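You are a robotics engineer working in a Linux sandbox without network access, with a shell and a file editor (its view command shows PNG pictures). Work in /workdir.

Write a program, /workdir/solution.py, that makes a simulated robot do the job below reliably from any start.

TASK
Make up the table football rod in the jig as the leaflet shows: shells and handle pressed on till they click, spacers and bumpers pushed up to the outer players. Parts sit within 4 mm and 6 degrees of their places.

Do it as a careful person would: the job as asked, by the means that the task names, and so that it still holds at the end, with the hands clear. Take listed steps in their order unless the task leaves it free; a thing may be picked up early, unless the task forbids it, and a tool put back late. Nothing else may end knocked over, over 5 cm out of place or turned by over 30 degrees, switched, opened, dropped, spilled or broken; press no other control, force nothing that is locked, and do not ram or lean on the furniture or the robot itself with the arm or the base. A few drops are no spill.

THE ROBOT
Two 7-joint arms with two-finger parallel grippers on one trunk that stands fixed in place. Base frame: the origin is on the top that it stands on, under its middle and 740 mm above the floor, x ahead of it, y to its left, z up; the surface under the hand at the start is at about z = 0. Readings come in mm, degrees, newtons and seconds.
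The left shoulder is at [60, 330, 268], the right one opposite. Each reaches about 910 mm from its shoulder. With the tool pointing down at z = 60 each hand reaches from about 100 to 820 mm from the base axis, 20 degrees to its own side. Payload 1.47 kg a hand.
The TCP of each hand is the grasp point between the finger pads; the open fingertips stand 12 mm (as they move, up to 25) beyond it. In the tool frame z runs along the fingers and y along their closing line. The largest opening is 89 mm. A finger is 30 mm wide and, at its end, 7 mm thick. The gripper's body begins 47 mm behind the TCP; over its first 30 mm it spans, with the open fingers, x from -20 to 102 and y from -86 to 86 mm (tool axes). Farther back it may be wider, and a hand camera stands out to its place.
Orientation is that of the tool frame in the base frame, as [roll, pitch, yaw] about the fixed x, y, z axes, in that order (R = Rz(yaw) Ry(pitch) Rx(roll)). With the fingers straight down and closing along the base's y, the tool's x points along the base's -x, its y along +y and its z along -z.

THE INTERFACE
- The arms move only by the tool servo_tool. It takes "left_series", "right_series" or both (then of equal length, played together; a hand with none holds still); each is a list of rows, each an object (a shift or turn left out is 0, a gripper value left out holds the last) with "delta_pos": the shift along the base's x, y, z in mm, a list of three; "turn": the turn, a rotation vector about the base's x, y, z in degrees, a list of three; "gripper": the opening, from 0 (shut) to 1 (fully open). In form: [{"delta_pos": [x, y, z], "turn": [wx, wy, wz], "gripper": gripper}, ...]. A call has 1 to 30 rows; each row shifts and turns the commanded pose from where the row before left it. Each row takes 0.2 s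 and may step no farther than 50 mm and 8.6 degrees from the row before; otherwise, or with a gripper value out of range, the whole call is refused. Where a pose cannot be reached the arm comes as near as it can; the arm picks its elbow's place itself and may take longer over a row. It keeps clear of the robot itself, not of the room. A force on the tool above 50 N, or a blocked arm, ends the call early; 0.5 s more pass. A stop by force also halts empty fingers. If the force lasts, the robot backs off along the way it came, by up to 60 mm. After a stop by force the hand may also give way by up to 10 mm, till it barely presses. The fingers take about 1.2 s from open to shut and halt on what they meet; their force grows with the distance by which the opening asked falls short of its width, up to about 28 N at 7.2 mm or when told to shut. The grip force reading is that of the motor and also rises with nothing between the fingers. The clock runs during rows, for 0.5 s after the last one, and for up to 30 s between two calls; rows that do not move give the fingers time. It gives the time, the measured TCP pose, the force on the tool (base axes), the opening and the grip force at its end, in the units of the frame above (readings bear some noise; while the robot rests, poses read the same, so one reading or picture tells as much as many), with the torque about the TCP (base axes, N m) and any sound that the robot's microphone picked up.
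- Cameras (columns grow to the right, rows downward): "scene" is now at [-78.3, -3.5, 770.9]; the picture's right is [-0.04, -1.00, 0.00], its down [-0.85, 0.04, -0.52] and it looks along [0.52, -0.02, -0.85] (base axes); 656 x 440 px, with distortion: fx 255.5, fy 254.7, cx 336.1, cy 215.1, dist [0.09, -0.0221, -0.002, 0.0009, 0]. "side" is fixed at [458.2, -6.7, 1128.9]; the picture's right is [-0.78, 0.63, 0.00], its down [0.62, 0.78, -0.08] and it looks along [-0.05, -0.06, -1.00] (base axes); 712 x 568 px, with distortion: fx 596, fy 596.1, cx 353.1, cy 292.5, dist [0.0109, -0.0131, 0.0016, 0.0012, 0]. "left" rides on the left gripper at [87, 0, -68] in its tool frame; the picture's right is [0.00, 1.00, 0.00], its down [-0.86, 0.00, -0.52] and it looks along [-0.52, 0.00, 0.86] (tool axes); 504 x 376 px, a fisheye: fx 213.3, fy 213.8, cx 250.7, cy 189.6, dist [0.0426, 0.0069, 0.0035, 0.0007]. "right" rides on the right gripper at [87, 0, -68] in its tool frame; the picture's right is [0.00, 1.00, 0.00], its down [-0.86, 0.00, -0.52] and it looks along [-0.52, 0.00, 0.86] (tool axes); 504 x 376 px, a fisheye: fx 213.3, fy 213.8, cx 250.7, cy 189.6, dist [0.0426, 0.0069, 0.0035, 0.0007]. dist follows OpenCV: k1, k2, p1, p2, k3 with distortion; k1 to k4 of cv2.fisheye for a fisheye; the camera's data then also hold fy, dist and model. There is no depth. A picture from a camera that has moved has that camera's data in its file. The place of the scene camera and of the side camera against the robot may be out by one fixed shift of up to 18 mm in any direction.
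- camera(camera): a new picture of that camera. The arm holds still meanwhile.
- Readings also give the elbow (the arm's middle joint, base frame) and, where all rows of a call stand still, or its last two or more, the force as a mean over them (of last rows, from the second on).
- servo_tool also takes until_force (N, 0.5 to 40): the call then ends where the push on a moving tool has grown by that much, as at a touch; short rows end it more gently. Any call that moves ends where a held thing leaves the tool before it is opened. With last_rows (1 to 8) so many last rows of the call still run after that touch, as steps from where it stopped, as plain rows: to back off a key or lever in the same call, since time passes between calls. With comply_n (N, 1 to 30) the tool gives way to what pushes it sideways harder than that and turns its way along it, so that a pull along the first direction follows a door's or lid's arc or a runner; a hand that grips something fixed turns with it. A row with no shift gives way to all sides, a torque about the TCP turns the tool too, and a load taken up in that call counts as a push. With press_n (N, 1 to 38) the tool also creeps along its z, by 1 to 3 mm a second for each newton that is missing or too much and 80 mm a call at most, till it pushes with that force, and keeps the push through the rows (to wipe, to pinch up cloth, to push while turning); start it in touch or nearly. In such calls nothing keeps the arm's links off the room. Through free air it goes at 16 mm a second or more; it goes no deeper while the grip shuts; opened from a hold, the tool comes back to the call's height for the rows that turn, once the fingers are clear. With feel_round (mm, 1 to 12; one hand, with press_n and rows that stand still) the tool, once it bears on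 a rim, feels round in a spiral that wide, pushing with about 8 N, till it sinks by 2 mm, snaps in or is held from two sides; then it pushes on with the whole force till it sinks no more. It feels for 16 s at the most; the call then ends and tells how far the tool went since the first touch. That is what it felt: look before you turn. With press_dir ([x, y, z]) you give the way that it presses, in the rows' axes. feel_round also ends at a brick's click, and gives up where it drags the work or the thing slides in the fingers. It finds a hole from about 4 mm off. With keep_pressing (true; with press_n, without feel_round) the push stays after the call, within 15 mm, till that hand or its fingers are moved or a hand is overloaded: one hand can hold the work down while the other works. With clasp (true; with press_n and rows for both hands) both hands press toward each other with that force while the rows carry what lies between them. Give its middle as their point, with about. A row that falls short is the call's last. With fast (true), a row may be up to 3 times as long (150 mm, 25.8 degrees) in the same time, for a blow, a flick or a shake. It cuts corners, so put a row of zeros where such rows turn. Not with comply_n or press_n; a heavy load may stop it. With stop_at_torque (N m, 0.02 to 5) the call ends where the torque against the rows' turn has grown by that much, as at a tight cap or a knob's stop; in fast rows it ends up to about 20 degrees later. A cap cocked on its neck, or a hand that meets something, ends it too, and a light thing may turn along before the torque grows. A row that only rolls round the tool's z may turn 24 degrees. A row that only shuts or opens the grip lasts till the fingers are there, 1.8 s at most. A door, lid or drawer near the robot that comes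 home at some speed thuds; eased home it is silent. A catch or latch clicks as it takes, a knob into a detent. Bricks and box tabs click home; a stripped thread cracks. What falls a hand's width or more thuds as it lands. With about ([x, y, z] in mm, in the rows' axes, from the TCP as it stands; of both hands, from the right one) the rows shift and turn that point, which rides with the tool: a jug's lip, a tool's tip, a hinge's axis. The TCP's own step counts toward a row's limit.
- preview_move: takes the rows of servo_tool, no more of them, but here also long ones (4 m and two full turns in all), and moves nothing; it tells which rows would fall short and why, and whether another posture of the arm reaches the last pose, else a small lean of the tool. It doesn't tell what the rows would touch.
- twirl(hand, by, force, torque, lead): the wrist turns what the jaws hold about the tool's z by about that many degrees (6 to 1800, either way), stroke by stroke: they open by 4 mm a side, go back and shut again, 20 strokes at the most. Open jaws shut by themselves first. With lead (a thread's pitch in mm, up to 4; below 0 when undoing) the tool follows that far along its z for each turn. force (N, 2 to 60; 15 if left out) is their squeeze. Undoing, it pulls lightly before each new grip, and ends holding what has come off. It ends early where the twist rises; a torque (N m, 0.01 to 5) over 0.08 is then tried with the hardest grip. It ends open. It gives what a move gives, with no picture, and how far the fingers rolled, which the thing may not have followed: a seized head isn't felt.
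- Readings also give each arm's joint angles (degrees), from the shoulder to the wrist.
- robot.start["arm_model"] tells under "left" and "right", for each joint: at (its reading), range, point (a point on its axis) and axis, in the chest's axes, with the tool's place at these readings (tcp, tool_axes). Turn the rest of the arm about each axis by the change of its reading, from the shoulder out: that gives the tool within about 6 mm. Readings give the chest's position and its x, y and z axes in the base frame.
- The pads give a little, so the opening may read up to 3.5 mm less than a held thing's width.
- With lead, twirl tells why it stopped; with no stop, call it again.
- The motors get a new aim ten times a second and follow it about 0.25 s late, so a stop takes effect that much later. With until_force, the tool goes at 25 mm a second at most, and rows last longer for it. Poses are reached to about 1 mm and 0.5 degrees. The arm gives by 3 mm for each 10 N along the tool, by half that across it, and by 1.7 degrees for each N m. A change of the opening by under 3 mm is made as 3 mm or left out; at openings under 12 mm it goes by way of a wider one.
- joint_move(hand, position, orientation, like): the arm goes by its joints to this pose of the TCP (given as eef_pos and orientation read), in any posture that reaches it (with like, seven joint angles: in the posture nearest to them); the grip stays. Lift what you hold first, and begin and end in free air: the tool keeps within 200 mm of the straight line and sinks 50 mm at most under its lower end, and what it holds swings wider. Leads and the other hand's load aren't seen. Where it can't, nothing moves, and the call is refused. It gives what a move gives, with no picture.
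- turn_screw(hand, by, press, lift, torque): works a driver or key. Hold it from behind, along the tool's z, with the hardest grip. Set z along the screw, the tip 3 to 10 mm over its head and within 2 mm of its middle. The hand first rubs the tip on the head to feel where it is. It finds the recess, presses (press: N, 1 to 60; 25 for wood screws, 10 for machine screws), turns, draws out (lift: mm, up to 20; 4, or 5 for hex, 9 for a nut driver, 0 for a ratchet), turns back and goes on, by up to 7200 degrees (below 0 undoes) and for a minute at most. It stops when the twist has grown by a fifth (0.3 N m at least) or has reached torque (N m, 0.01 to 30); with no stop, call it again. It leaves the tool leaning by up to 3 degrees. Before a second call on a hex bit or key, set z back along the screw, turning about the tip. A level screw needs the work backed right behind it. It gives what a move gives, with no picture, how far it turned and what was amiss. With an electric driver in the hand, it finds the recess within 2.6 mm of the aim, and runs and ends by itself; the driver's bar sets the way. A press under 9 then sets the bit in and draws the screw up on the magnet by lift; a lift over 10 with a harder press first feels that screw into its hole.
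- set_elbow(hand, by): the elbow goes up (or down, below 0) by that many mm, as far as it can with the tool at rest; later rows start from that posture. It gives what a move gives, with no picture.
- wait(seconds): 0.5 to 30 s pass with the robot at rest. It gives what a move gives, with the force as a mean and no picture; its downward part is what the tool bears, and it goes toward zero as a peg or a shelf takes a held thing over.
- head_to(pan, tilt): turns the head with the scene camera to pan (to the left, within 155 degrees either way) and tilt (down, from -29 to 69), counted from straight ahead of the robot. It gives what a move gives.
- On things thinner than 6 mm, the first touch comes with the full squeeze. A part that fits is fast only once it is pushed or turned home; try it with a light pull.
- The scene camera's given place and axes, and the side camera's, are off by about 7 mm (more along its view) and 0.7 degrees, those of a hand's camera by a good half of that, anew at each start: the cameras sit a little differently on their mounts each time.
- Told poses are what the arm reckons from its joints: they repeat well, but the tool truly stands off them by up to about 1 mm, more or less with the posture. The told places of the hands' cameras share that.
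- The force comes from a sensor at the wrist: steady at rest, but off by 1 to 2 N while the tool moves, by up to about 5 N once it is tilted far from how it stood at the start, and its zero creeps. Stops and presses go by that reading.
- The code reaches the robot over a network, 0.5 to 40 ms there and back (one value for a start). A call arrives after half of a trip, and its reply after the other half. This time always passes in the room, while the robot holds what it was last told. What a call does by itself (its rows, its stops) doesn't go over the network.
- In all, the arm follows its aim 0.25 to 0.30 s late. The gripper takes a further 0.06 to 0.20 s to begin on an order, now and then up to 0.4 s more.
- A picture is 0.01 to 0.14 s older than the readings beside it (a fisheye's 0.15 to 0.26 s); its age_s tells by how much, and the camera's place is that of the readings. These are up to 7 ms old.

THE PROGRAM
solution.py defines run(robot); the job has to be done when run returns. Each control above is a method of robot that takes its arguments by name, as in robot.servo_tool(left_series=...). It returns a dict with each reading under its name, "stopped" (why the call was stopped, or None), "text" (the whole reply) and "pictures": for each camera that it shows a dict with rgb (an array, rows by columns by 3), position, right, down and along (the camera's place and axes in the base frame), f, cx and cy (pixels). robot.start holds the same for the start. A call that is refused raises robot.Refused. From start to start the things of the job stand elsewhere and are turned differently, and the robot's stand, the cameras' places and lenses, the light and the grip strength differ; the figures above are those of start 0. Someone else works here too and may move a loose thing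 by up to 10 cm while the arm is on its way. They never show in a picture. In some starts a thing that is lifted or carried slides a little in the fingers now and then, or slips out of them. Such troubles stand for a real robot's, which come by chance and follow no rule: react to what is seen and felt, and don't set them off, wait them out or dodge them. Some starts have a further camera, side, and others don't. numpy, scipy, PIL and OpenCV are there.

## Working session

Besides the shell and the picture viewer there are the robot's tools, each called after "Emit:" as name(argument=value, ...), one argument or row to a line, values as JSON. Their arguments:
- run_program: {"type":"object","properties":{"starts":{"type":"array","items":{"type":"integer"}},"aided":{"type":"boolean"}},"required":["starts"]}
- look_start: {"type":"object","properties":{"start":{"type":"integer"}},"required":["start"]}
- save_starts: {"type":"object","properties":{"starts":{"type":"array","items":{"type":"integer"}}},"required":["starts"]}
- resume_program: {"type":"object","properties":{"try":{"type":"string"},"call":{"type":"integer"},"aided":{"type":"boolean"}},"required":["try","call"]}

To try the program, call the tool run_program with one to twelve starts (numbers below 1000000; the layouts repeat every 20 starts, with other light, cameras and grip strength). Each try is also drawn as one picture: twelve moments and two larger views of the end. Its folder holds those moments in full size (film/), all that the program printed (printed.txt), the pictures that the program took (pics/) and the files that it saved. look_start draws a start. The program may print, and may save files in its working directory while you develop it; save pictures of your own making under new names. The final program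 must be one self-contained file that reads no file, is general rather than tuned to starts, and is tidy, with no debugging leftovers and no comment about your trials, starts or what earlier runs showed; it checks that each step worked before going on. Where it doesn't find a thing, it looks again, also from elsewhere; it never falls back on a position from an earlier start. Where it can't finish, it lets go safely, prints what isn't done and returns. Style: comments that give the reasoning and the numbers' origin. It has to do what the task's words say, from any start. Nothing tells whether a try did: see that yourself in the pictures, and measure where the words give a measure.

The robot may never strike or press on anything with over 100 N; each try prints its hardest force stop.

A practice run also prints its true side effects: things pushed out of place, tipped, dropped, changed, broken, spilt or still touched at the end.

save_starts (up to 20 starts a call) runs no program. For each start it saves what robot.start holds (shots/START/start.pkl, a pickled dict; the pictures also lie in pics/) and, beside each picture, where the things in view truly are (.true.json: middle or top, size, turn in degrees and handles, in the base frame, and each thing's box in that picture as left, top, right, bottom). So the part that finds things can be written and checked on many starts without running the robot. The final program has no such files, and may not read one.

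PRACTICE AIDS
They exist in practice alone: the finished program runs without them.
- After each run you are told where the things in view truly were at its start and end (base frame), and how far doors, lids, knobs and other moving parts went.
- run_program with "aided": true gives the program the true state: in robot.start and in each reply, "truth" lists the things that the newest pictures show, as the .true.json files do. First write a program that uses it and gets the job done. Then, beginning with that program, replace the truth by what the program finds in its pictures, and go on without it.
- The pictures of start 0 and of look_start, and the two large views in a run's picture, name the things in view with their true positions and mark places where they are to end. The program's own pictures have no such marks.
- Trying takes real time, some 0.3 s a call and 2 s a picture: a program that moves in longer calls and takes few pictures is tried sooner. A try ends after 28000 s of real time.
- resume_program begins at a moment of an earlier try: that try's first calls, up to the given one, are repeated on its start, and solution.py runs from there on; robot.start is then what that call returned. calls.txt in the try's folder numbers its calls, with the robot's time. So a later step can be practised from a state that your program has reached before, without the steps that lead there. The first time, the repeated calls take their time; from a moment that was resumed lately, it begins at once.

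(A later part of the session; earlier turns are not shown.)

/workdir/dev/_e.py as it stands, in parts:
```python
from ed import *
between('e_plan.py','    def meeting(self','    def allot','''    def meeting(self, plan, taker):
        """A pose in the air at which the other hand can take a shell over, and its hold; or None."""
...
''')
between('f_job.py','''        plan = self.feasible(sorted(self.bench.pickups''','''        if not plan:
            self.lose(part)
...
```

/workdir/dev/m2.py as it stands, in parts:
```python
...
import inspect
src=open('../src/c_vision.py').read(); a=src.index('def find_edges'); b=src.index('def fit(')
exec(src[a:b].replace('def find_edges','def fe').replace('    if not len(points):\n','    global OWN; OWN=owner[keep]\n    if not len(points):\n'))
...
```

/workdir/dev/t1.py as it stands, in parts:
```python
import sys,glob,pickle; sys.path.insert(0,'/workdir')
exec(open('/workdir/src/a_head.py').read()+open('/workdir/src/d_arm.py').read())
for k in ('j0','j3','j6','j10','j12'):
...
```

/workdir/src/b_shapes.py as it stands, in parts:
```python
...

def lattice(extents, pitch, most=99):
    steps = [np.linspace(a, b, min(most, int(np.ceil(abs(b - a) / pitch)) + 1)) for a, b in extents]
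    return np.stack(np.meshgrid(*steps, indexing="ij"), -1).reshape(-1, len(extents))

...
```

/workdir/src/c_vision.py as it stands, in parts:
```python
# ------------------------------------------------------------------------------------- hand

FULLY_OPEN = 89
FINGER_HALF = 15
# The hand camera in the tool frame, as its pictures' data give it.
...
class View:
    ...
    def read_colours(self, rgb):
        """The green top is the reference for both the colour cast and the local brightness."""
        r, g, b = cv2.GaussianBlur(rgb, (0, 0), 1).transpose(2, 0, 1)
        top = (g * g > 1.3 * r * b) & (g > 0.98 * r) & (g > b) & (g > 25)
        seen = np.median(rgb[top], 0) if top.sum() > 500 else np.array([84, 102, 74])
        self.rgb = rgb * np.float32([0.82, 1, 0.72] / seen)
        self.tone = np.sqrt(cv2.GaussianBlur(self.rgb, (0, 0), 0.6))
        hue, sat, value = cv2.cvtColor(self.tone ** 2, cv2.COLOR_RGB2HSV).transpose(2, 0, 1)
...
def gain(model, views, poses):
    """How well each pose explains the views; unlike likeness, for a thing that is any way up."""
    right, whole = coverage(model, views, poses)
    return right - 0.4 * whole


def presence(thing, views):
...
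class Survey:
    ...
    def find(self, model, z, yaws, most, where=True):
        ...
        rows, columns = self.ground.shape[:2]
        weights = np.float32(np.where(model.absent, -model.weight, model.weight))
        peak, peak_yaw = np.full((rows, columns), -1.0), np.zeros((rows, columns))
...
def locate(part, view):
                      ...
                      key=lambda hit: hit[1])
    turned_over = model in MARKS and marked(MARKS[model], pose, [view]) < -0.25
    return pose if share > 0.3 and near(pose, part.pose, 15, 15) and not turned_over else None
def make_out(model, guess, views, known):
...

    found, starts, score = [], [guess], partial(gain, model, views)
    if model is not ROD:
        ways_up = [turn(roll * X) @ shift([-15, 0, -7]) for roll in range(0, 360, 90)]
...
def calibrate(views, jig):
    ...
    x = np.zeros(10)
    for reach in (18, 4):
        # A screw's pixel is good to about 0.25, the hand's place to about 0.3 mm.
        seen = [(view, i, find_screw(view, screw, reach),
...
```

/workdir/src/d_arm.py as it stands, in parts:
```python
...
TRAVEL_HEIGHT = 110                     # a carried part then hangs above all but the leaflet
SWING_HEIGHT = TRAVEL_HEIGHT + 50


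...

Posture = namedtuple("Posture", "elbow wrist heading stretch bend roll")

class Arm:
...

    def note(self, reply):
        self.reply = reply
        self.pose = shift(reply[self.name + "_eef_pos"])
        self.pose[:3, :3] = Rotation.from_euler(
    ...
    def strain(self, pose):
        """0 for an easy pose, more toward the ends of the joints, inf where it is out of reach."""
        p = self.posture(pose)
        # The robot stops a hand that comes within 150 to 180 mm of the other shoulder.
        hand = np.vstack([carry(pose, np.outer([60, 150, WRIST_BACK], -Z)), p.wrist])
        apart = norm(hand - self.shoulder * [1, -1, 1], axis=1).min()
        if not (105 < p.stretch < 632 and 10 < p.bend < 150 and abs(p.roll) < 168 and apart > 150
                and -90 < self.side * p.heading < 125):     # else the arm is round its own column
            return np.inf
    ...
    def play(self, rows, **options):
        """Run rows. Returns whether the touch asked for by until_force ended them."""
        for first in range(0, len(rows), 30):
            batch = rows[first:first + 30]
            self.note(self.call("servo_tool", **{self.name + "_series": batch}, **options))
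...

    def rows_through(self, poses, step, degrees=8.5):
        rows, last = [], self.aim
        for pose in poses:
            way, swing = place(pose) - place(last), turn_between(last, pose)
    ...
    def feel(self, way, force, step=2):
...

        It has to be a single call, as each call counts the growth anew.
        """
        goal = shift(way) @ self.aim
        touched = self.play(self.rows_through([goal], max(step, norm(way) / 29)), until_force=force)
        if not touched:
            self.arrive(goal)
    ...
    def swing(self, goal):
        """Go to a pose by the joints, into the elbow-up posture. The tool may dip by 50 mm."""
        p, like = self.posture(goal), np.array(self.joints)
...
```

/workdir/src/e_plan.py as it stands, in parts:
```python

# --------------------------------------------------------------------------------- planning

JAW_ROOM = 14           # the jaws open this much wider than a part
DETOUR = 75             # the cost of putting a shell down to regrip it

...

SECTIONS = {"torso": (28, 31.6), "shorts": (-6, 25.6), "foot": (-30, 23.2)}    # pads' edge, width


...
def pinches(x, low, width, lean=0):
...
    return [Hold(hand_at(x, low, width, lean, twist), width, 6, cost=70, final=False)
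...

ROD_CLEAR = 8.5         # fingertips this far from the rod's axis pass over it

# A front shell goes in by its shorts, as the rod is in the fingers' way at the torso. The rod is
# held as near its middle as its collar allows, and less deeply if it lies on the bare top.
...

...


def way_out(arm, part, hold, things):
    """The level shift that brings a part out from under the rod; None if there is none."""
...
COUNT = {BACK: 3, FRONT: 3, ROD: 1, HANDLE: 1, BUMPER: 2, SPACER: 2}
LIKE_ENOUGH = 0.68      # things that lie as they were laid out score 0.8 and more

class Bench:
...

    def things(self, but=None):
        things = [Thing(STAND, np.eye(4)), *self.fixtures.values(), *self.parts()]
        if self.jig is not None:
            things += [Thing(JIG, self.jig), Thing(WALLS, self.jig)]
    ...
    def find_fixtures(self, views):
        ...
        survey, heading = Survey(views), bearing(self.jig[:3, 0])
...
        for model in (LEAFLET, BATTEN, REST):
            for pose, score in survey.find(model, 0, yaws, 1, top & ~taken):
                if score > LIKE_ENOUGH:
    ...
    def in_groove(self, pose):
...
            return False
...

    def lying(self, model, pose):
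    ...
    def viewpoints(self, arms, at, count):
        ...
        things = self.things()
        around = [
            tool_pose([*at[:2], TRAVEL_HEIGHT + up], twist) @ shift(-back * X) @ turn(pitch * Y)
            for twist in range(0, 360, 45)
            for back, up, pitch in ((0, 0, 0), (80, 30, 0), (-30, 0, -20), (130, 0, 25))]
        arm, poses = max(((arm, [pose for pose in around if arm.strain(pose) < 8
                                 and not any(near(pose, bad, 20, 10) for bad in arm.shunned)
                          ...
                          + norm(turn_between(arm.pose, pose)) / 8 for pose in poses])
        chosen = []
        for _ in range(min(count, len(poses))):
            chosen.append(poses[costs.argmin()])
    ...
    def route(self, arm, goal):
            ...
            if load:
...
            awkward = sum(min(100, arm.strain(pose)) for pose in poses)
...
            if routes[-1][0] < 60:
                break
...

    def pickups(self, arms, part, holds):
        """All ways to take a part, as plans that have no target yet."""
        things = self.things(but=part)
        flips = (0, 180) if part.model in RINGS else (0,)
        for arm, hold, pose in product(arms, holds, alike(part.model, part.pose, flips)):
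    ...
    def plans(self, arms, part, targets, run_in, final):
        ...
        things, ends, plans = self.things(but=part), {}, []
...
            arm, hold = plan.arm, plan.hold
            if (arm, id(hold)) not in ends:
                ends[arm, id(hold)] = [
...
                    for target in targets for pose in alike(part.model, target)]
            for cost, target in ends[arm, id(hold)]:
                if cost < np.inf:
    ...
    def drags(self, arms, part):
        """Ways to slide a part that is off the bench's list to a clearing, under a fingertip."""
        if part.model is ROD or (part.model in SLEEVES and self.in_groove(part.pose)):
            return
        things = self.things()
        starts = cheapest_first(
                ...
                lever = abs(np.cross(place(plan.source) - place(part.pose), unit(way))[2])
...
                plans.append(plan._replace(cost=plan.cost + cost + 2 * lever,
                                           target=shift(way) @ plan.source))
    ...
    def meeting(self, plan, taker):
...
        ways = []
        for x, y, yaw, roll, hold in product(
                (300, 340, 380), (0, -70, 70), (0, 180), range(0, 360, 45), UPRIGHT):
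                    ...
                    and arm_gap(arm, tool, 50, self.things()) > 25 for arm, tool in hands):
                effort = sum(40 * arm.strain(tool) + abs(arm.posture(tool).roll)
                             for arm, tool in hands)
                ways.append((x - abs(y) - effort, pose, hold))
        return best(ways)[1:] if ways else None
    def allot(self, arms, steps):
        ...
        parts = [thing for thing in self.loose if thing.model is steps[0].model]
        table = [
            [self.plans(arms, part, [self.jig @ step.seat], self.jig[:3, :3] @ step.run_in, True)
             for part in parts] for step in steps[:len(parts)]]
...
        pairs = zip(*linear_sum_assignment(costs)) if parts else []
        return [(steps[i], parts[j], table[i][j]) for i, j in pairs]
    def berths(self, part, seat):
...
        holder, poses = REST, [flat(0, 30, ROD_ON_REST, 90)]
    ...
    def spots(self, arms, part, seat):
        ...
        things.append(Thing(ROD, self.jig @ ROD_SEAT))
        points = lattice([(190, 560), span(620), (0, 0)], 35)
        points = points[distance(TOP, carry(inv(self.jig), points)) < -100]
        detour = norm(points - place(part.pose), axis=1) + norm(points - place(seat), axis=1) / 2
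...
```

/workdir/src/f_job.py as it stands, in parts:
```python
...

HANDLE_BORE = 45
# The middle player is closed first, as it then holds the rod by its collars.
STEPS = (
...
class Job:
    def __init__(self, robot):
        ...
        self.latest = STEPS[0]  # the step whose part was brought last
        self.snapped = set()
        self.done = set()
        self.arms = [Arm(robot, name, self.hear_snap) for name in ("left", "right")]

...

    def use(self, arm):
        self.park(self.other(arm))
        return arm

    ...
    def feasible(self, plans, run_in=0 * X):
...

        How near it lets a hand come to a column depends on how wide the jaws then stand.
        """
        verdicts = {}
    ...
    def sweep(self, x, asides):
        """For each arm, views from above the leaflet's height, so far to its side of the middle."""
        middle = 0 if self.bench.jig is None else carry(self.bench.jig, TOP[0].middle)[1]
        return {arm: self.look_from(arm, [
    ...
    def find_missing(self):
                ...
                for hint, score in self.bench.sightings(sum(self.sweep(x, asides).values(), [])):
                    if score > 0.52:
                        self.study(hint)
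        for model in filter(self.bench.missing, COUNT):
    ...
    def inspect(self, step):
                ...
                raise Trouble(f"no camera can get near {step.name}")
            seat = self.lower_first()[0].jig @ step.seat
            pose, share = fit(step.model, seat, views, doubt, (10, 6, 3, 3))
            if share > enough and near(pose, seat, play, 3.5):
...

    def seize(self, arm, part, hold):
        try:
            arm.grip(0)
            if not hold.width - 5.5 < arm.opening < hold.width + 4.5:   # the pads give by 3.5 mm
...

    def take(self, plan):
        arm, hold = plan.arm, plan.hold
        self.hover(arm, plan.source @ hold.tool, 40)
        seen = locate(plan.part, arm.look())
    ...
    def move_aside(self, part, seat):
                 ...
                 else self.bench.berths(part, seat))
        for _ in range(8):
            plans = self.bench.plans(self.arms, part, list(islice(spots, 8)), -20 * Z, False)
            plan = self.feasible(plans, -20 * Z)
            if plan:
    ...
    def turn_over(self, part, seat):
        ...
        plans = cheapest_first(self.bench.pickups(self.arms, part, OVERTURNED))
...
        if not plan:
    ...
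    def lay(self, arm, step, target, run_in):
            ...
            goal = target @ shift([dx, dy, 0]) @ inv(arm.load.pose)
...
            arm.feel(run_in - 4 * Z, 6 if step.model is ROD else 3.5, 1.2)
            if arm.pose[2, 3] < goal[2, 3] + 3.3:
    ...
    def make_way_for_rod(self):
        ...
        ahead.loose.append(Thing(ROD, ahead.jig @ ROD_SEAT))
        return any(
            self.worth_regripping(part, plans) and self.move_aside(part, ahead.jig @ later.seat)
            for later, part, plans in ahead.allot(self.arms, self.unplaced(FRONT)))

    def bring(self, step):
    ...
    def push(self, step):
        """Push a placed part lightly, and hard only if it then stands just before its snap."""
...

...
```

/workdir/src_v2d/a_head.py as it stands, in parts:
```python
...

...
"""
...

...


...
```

```bash
cd /workdir/dev; cat > e_2.py <<'EOF'
from ed import *
e,f='e_plan.py','f_job.py'
sub(e,'"""With the very fingertips: only to fetch a round part out that has rolled against something."""','"""With the very fingertips: only to fetch a round part that has rolled against something."""')
sub(e,'''        top = (survey.distance(TOP, self.jig) < -10) & (survey.distance(STAND.solids, np.eye(4)) > 0)
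        taken = np.zeros_like(top)
''','''        top = survey.distance(TOP, self.jig) < -10
        top &= survey.distance(STAND.solids, np.eye(4)) > 0
        taken, yaws = np.zeros_like(top), heading + np.arange(-30, 31, 2)
''')
sub(e,'survey.find(model, 0, heading + np.arange(-30, 31, 2), 1, top & ~taken)','survey.find(model, 0, yaws, 1, top & ~taken)')
sub(e,'''        return BATTEN in self.fixtures and (
            abs(carry(inv(self.fixtures[BATTEN].pose), place(pose)))[:2] < [7, BATTEN.half[1]]).all()
''','''        if BATTEN not in self.fixtures:
            return False
        across, along, _ = abs(carry(inv(self.fixtures[BATTEN].pose), place(pose)))
        return across < 7 and along < BATTEN.half[1]
''')
sub(e,'''        around = [tool_pose([*at[:2], TRAVEL_HEIGHT + up], twist) @ shift(-back * X) @ turn(pitch * Y)
                  for twist in range(0, 360, 45)
                  for back, up, pitch in ((0, 0, 0), (80, 30, 0), (-30, 0, -20), (130, 0, 25))]
''','''        around = [
            tool_pose([*at[:2], TRAVEL_HEIGHT + up], twist) @ shift(-back * X) @ turn(pitch * Y)
            for twist in range(0, 360, 45)
            for back, up, pitch in ((0, 0, 0), (80, 30, 0), (-30, 0, -20), (130, 0, 25))]
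''')
sub(e,'''                rooms += [gap(carry(pose @ load.pose, load.model.skin), things) for pose in poses[:-1]]
            awkward = sum(min(100, arm.strain(pose)) for pose in poses)
            routes.append((10 * sum(max(0, 20 - r) ** 2 for r in rooms) + awkward + abs(bow), poses))
''','''                body = carry(load.pose, load.model.skin)
                rooms += [gap(carry(pose, body), things) for pose in poses[:-1]]
            tight = sum(max(0, 20 - room) ** 2 for room in rooms)
            awkward = sum(min(100, arm.strain(pose)) for pose in poses)
            routes.append((10 * tight + awkward + abs(bow), poses))
''')
sub(e,'return min(routes, key=lambda route: route[0])[1]','return cheapest_first(routes)[0][1]')
sub(e,'''        for plan in self.pickups(arms, part, [h for h in HOLDS[part.model] if h.final or not final]):
            arm, hold = plan.arm, plan.hold
            if (arm, id(hold)) not in ends:
                stages = np.linspace(run_in, hold.short * unit(run_in), 2 + int(norm(run_in) / 25))
                ends[arm, id(hold)] = [
                    (max(stance_cost(arm, shift(-back) @ pose, hold, things) for back in stages), pose)
                    for target in targets for pose in alike(part.model, target)]
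''','''        holds = [hold for hold in HOLDS[part.model] if hold.final or not final]
        for plan in self.pickups(arms, part, holds):
            arm, hold = plan.arm, plan.hold
            if (arm, id(hold)) not in ends:
                ends[arm, id(hold)] = [
                    (run_cost(arm, pose, hold, things, -run_in, -hold.short * unit(run_in)), pose)
                    for target in targets for pose in alike(part.model, target)]
''')
sub(e,'''def way_out(arm, part, hold, things):''','''def run_cost(arm, pose, hold, things, first, last):
    """The cost of the worst stance on a straight run between two shifts of a part's pose."""
    stages = np.linspace(first, last, 2 + int(norm(last - first) / 20))
    return max(stance_cost(arm, shift(stage) @ pose, hold, things) for stage in stages)


def way_out(arm, part, hold, things):''')
sub(e,'''        plans = [Plan(max(stance_cost(arm, shift(-back) @ pose, hold, things) for back in (0 * X, run_in))
                      + norm(place(pose) - arm.shoulder) / 5
                      + abs(arm.posture(pose @ hold.tool).roll) / 40, arm, part, hold, None, pose)
                 for arm, hold, pose in product(arms, PUSHES[part.model], alike(*part))]
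        return cheapest_first(plans)
''','''        return cheapest_first(
            Plan(run_cost(arm, pose, hold, things, -run_in, 0 * X)
                 + norm(place(pose) - arm.shoulder) / 5
                 + abs(arm.posture(pose @ hold.tool).roll) / 40, arm, part, hold, None, pose)
            for arm, hold, pose in product(arms, PUSHES[part.model], alike(*part)))
''')
sub(e,'''                cost = max(stance_cost(plan.arm, shift(share * way) @ plan.source, plan.hold, things)
                           for share in (0.3, 0.6, 1))
''','''                cost = run_cost(plan.arm, plan.source, plan.hold, things, way / 4, way)
''')
sub(e,'"""A pose in the air at which the other hand can take a shell over, and its hold; or None."""','"""A pose in the air where the other hand can take a shell over, and its hold; or None."""')
sub(e,'''                effort = sum(40 * arm.strain(tool) + abs(arm.posture(tool).roll) for arm, tool in hands)
''','''                effort = sum(40 * arm.strain(tool) + abs(arm.posture(tool).roll)
                             for arm, tool in hands)
''')
sub(e,'''        table = [[self.plans(arms, part, [self.jig @ step.seat], self.jig[:3, :3] @ step.run_in, True)
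                  for part in parts] for step in steps[:len(parts)]]
        costs = [[min([3 * DETOUR if steps[0].model in SLEEVES else DETOUR] + [p.cost for p in plans])
                  for plans in row] for row in table]
''','''        table = [
            [self.plans(arms, part, [self.jig @ step.seat], self.jig[:3, :3] @ step.run_in, True)
             for part in parts] for step in steps[:len(parts)]]
        detour = 3 * DETOUR if steps[0].model in SLEEVES else DETOUR
        costs = [[min([detour] + [plan.cost for plan in plans]) for plans in row] for row in table]
''')
sub(e,'"""Free places for a round part like the one it was laid out in, nearest to its seat first."""','"""Free places for a round part on the rest or the batten, the nearest to its seat first."""')
sub(f,'''        plan = self.feasible(plan for plan in plans if self.bench.meeting(plan, self.other(plan.arm)))''','''        plan = self.feasible(p for p in plans if self.bench.meeting(p, self.other(p.arm)))''')
sub(f,'''            arm.move(shift((goal[2, 3] - run_in[2] - arm.aim[2, 3]) * Z) @ arm.aim, shift(-run_in) @ goal)
''','''            above = shift(-run_in) @ goal
            arm.move(shift((above[2, 3] - arm.aim[2, 3]) * Z) @ arm.aim, above)
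''')
sub(f,'''        return any(self.worth_regripping(part, plans) and self.move_aside(part, ahead.jig @ later.seat)
                   for later, part, plans in ahead.allot(self.arms, self.unplaced(FRONT)))
''','''        return any(
            self.worth_regripping(part, plans) and self.move_aside(part, ahead.jig @ later.seat)
            for later, part, plans in ahead.allot(self.arms, self.unplaced(FRONT)))
''')
sub(f,'# Until a player is closed round the rod, a setback may have shifted anything in the jig.','# Till a player is closed round the rod, a setback may have shifted anything in the jig.')
sub(f,'''    print("Not done, or not made sure of: " + ", ".join(left) + "." if left else "The rod is made up.")''','''    print(f"Not done, or not made sure of: {', '.join(left)}." if left else "The rod is made up.")''')
EOF
python3 e_2.py; cd ..; ./mk.sh; awk 'length>100{print FILENAME":"FNR": "$0}' src/*.py; cd dev; python3 t9.py 15 17
```

```text
15 46 Lba:53(105/12>0/12) Lba:24(-35/0>180/0) Lba:23(132/0>0/0) Rro:13(90/0>90/0)pR77/90/0 Rfr:32(118/0>0/0)pR76/90/0 Rfr:52(-55/12>180/12)pL66/-45/0 STAGE[Rfr:102(59/24>45/24)[ 224. -344.]] Rfr:64(45/24>0/24)pR72/45/12 Lsp:51(-90/0>-90/20)pL85/-90/20 Rsp:207(0/0>0/40)pR89/90/30 Rbu:44(-90/0>-90/20)pL83/-90/20 Rbu:195(0/0>0/50)pR116/90/60 Rha:142(90/0>90/30)pR82/-90/30
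17 63 Lba:30(174/0>0/0) Lba:27(-158/0>0/0) Lba:38(-74/12>0/12) STAGE[Rfr:33(-25/0>-90/0)[ 358. -344.]] Lro:15(-92/0>-90/0)pL66/-90/0 Rfr:26(102/0>0/0)pL63/-45/0 Lfr:60(-50/12>0/12)pL71/0/12 Rfr:25(90/0>0/0)pL80/-45/0 Lsp:31(-90/0>-90/10)pL74/-90/10 Rsp:23(90/0>90/0)pL88/90/0 Lbu:30(-90/0>-90/10)pL71/-90/0 Rbu:20(90/0>90/0)pL91/90/0 Rha:27(90/0>90/0)pR79/90/0
```

```bash
cd /workdir/dev; cat > e_.py <<'EOF'
from ed import *
a,b,c,d='a_head.py','b_shapes.py','c_vision.py','d_arm.py'
sub(a,'''Everything is found with the two hand cameras, whose mounts are first calibrated on the jig's
screws. Lengths are in mm, angles in degrees, forces in N; a pose is a 4 x 4 matrix.
''','''Everything is found with the two hand cameras, whose mounts are first calibrated on the jig's
screws. Holds and ways are chosen against a model of what stands on the top. Each step is checked by
sight, touch or sound. After any setback the hands let go, whatever is unaccounted for is looked for
anew, and the work goes on from the first step that is not done.

Lengths are in mm, angles in degrees, forces in N; a pose is a 4 x 4 matrix.
''')
sub(a,'''def flat(x, y, z, yaw):
''','''def flat(x, y, z, yaw):
    """A level pose."""
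''')
sub(b,'''def lattice(extents, pitch, most=99):
''','''def lattice(extents, pitch, most=99):
    """Points about a pitch apart that fill the extents, with at most so many along each."""
''')
sub(c,'''------------------------- hand

''','''------------------------- hand
# Sizes beyond those in the robot's description are measured in the cameras' pictures of the hands.

''')
sub(c,'''        """The green top is the reference for both the colour cast and the local brightness."""
''','''        """The green top is the reference for both the colour cast and the local brightness.

        It is scaled to red 0.82, green 1, blue 0.72; the bounds on hue, saturation and value then
        enclose each material's pixels, lit or shaded.
        """
''')
sub(c,'''    """How well each pose explains the views; unlike likeness, for a thing that is any way up."""
''','''    """How well each pose explains the views; unlike likeness, for a thing that is any way up.

    Area of the wrong colour counts against a pose, but less, as something may be hiding it.
    """
''')
sub(c,'''        weights = np.float32(np.where(model.absent''','''        # A patch that must not have its colour counts against a cell where it has.
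        weights = np.float32(np.where(model.absent''')
sub(c,'''    turned_over = model in MARKS and marked''','''    # One view shows few of a part's edges well. Beyond 15 mm or degrees the hold needs replanning.
    turned_over = model in MARKS and marked''')
sub(c,'''    found, starts, score = [], [guess], partial(gain, model, views)
''','''    # Start from the guess and from each way up that the part can lie, at its best heading.
    found, starts, score = [], [guess], partial(gain, model, views)
''')
sub(c,'''    for reach in (18, 4):
''','''    for reach in (18, 4):       # mm: what the mount's error can add up to, then what is left of it
''')
sub(d,'''SWING_HEIGHT = TRAVEL_HEIGHT + 50
''','''SWING_HEIGHT = TRAVEL_HEIGHT + 50       # joint_move may dip by 50 mm
MOST_ROWS = 30                          # in one call of servo_tool
''')
sub(d,'''Posture = namedtuple(''','''# The first joint sets the heading, the elbow the stretch from shoulder to wrist, the last two joints
# the bend and the roll.
Posture = namedtuple(''')
sub(d,'''        for first in range(0, len(rows), 30):
            batch = rows[first:first + 30]''','''        for first in range(0, len(rows), MOST_ROWS):
            batch = rows[first:first + MOST_ROWS]''')
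sub(d,'''        touched = self.play(self.rows_through([goal], max(step, norm(way) / 29)), until_force=force)
''','''        rows = self.rows_through([goal], max(step, norm(way) / (MOST_ROWS - 1)))
        touched = self.play(rows, until_force=force)
''')
sub(d,'''        It has to be a single call, as each call counts the growth anew.
''','''        The reading is off by up to 2 N on the way, so no touch under 3.5 N is asked for. It has to
        be a single call, as each call counts the growth anew.
''')
sub(d,'''        """0 for an easy pose, more toward the ends of the joints, inf where it is out of reach."""
        p = self.posture(pose)
        # The robot stops a hand that comes within 150 to 180 mm of the other shoulder.
''','''        """0 for an easy pose, more toward the ends of the joints, inf where it is out of reach.

        The bounds are the joints' ranges in arm_model, less a margin.
        """
        p = self.posture(pose)
        # preview_move keeps a hand 150 to 180 mm from the other shoulder.
''')
sub(d,'''    def rows_through(self, poses, step, degrees=8.5):
''','''    def rows_through(self, poses, step, degrees=8.5):
        """Rows from the aim through poses; a row may step by 50 mm and 8.6 degrees at most."""
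''')
sub(d,'"""Go to a pose by the joints, into the elbow-up posture. The tool may dip by 50 mm."""','"""Go to a pose by the joints, into the elbow-up posture."""')
sub(d,'''    def note(self, reply):
''','''    def note(self, reply):
        """Take in a reply's readings, and listen for a part that snaps home."""
''')
EOF
python3 e_.py; cd ..; ./mk.sh; awk 'length>100{print FILENAME":"FNR": "$0}' src/*.py
```

```text
src/d_arm.py:17: # The first joint sets the heading, the elbow the stretch from shoulder to wrist, the last two joints
```

```bash
cd /workdir/dev; cat > e_2.py <<'EOF'
from ed import *
e,f='e_plan.py','f_job.py'
sub(e,'''--- planning

JAW_ROOM''','''--- planning
# Costs only rank the ways that are possible; one unit is as bad as one degree of the hand's lean.

JAW_ROOM''')
sub(e,'''SECTIONS = {"torso": (28, 31.6), "shorts": (-6, 25.6), "foot": (-30, 23.2)}    # pads' edge, width
''','''# For each section of a shell: how far toward the head the pads may reach, and its width.
SECTIONS = {"torso": (28, 31.6), "shorts": (-6, 25.6), "foot": (-30, 23.2)}
ROD_CLEAR = 8.5         # fingertips this far from the axis of the 14 mm rod pass over it
''')
sub(e,'''ROD_CLEAR = 8.5         # fingertips this far from the rod's axis pass over it

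''','')
sub(e,'''LIKE_ENOUGH = 0.68      # things that lie as they were laid out score 0.8 and more''','''LIKE_ENOUGH = 0.68      # about a third of a thing's patches may be hidden, shaded or blurred''')
sub(e,'''    def things(self, but=None):
''','''    def things(self, but=None):
        """All that a hand has to keep clear of."""
''')
sub(e,'''        chosen = []
''','''        chosen = []         # near and upright ones, but each well apart from those before it
''')
sub(e,'''        ways = []
        for x, y, yaw, roll, hold in product(''','''        ways = []           # midway between the arms, and high enough for level hands
        for x, y, yaw, roll, hold in product(''')
sub(e,'''        points = lattice([(190, 560), span(620), (0, 0)], 35)
''','''        points = lattice([(190, 560), span(620), (0, 0)], 35)       # within easy reach
''')
sub(e,'''        if part.model is ROD or (part.model in SLEEVES and self.in_groove(part.pose)):
            return
''','''        if part.model is ROD or (part.model in SLEEVES and self.in_groove(part.pose)):
            return          # these would only be pulled off what holds them
''')
sub(f,'''HANDLE_BORE = 45
''','''HANDLE_BORE = 45        # its depth
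''')
sub(f,'''        self.snapped = set()
        self.done = set()
''','''        self.snapped = set()    # the steps whose click has been heard
        self.done = set()       # the steps that have passed their check
''')
sub(f,'''    def use(self, arm):
''','''    def use(self, arm):
        """Give an arm the bench to itself."""
''')
sub(f,'''        How near it lets a hand come to a column depends on how wide the jaws then stand.
''','''        How near it lets a hand come to a column depends on how wide the jaws then stand. The poses
        are asked for 1.5 mm nearer to the columns, to leave room for corrections.
''')
sub(f,'''        """For each arm, views from above the leaflet's height, so far to its side of the middle."""
''','''        """For each arm, views from above the leaflet's height, at distances aside of the middle."""
''')
sub(f,'''                    if score > 0.52:
''','''                    if score > 0.52:        # a fallen part shows only half of its patches
''')
sub(f,'''    def seize(self, arm, part, hold):
''','''    def seize(self, arm, part, hold):
        """Shut the jaws, and make sure by their opening that they have the part."""
''')
sub(f,'''    def take(self, plan):
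''','''    def take(self, plan):
        """Look once more from just above a part, grip it and lift it."""
''')
sub(f,'''            seat = self.lower_first()[0].jig @ step.seat
''','''            seat = self.lower_first()[0].jig @ step.seat        # as the arm that looked has it
''')
sub(f,'''        """Push a placed part lightly, and hard only if it then stands just before its snap."""
''','''        """Push a placed part lightly, and hard only if it then stands just before its snap.

        A ring is home, and a front shell is over its pins, if it is felt within 2.5 mm of its seat:
        the 4 mm that are allowed, less the error of the touch.
        """
''')
sub(f,'''            if abs(offset[0, 3]) < 1.3:
''','''            if abs(offset[0, 3]) < 1.3:     # poses are only reached to about 1 mm
''')
sub(f,'''            for _ in range(8):
                if step not in self.bench.placed:
''','''            for _ in range(8):              # shells may first have to be put aside
                if step not in self.bench.placed:
''')
sub(f,'''        ready = False
        for setback''','''        """Assemble; after a setback let go, look again (for the jig, from elsewhere) and go on."""
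        ready = False
        for setback''')
sub(f,'''                return self.assemble()
            except Trouble as trouble:
''','''                self.assemble()
                return
            except (Trouble, LookupError, ValueError, cv2.error) as trouble:    # or an odd picture
''')
sub(f,'''    def leave(self):
''','''    def leave(self):
        """End with empty hands, parked well clear of the work."""
''')
EOF
python3 e_2.py; cd ..; ./mk.sh; awk 'length>100{print FILENAME":"FNR": "$0}' src/*.py; python3 - <<'EOF'
import ast,re
s=''.join(open(f).read() for f in sorted(__import__('glob').glob('/workdir/src/*.py')))
t=ast.parse(s); names=set()
for n in ast.walk(t):
    if isinstance(n,(ast.FunctionDef,ast.ClassDef)): names.add(n.name)
    if isinstance(n,ast.Name) and isinstance(n.ctx,ast.Store): names.add(n.id)
    if isinstance(n,ast.Attribute) and isinstance(n.ctx,ast.Store): names.add(n.attr)
    if isinstance(n,ast.alias): names.add(n.asname or n.name)
print([n for n in names if len(re.findall(r'\b'+n+r'\b',s))<2])
print([m.start() for m in re.finditer(r'\n\n\n\n',s)], re.findall(r'(?i).*\b(?:trial|run[s]? |start[s]? \d|debug|truth|layout).*',s))
EOF
```

```text
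src/d_arm.py:17: # The first joint sets the heading, the elbow the stretch from shoulder to wrist, the last two joints
[]
[49636] ["# A shell's x runs from foot to head; z = 0 is its underside as it goes into the jig.", "# The rod's x runs toward its short end, from midway between the collars.", '        trials = mean + scatter * draws', '        elite = trials[np.argsort(-score([nudged(pose, t) for t in trials]))[:12]]', '        """Run rows. Returns whether the touch asked for by until_force ended them."""', '    """The cost of the worst stance on a straight run between two shifts of a part\'s pose."""', '    run = (ROD_SHORT if side > 0 else ROD_LONG) + 10 - y', '    return Step(model, side, seat, -side * run * Y)']
```

```bash
cd /workdir/dev; python3 - <<'EOF'
from ed import *
sub('d_arm.py','''# The first joint sets the heading, the elbow the stretch from shoulder to wrist, the last two joints
# the bend and the roll.''','''# The first joint sets the heading, the elbow the stretch from shoulder to wrist, and the last two
# joints the bend and the roll.''')
s=open('../src/e_plan.py').read(); open('../src/e_plan.py','w').write(s)
import glob,re
t=''.join(open(f).read() for f in sorted(glob.glob('/workdir/src/*.py')))
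for m in re.finditer(r'\n*# -----',t): print(len(m.group())-7,end=' ')
for m in re.finditer(r'\n\n\n\n',t): print(repr(t[m.start()-40:m.end()+30]))
EOF
cat > drop3.py <<'EOF'

# ---- practice only: let shells fall on purpose, often tilted so that they turn over
_rng=[None]; _left=[4]
_hover=Job.hover
def _hv(self,arm,tool,height=28):
    if _rng[0] is None: _rng[0]=np.random.default_rng(int(abs(sum(arm.robot.start['left_eef_pos']))*10+arm.robot.start['pictures']['left']['f']*100))
    R=_rng[0]
    if arm.load and arm.load.model in SHELLS and _sys._getframe(1).f_code.co_name=='bring' and _left[0]>(2 if arm.load.model is BACK else 0) and R.random()<(.35 if arm.load.model is BACK else .6):
        _left[0]-=1
        rows=arm.rows_through(self.bench.route(arm,shift(height*Z)@tool),35)
        k=int(R.integers(1,len(rows)-2))
        if R.random()<.6:
            arm.play(rows[:k+1]); axis=(arm.pose@arm.load.pose)[:3,0]; at=place(arm.pose)
            for a in np.array([60,-60,45,-45])*R.choice([-1,1]):
                g=shift(at)@turn(a*axis)@shift(-at)@arm.pose
                if arm.strain(g)<5 and arm_gap(arm,g,60,self.bench.things())>20 and arm.reaches([g]): arm.move(g); break
            rows=[{},{},{}]; k=0
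        else: rows=[dict(r) for r in rows[:k+4]]
        rows[k]['gripper']=(arm.opening+20)/89
        _p('DROP',arm.load.model.name,'row',k)
        arm.play(rows[:-30])
        arm.note(arm.robot.servo_tool(**{arm.name+'_series':rows[-30:]})); arm.aim=arm.pose
        arm.play([{}]*5); arm.grip(0); arm.play([{}]*5)
        raise Trouble('dropped on purpose')
    _hover(self,arm,tool,height)
Job.hover=_hv
def print(*a,**k): _p('PRINT',*a); (_print(str(a[0])[:60],*a[1:]) if not str(a[0]).startswith('Setback') else 0)
_bring=Job.bring
def _br(self,step):
    if step.model is SPACER: self.leave(); raise SystemError('(planned stop: shells done)')
    _bring(self,step)
Job.bring=_br
EOF
cd ..; ./mk.sh dev/drop3.py
```

```text
3 3 3 3 3 4 2 're, self.pose, self.opening, self.mount)\n\n\n\n# ----------------------------'
```

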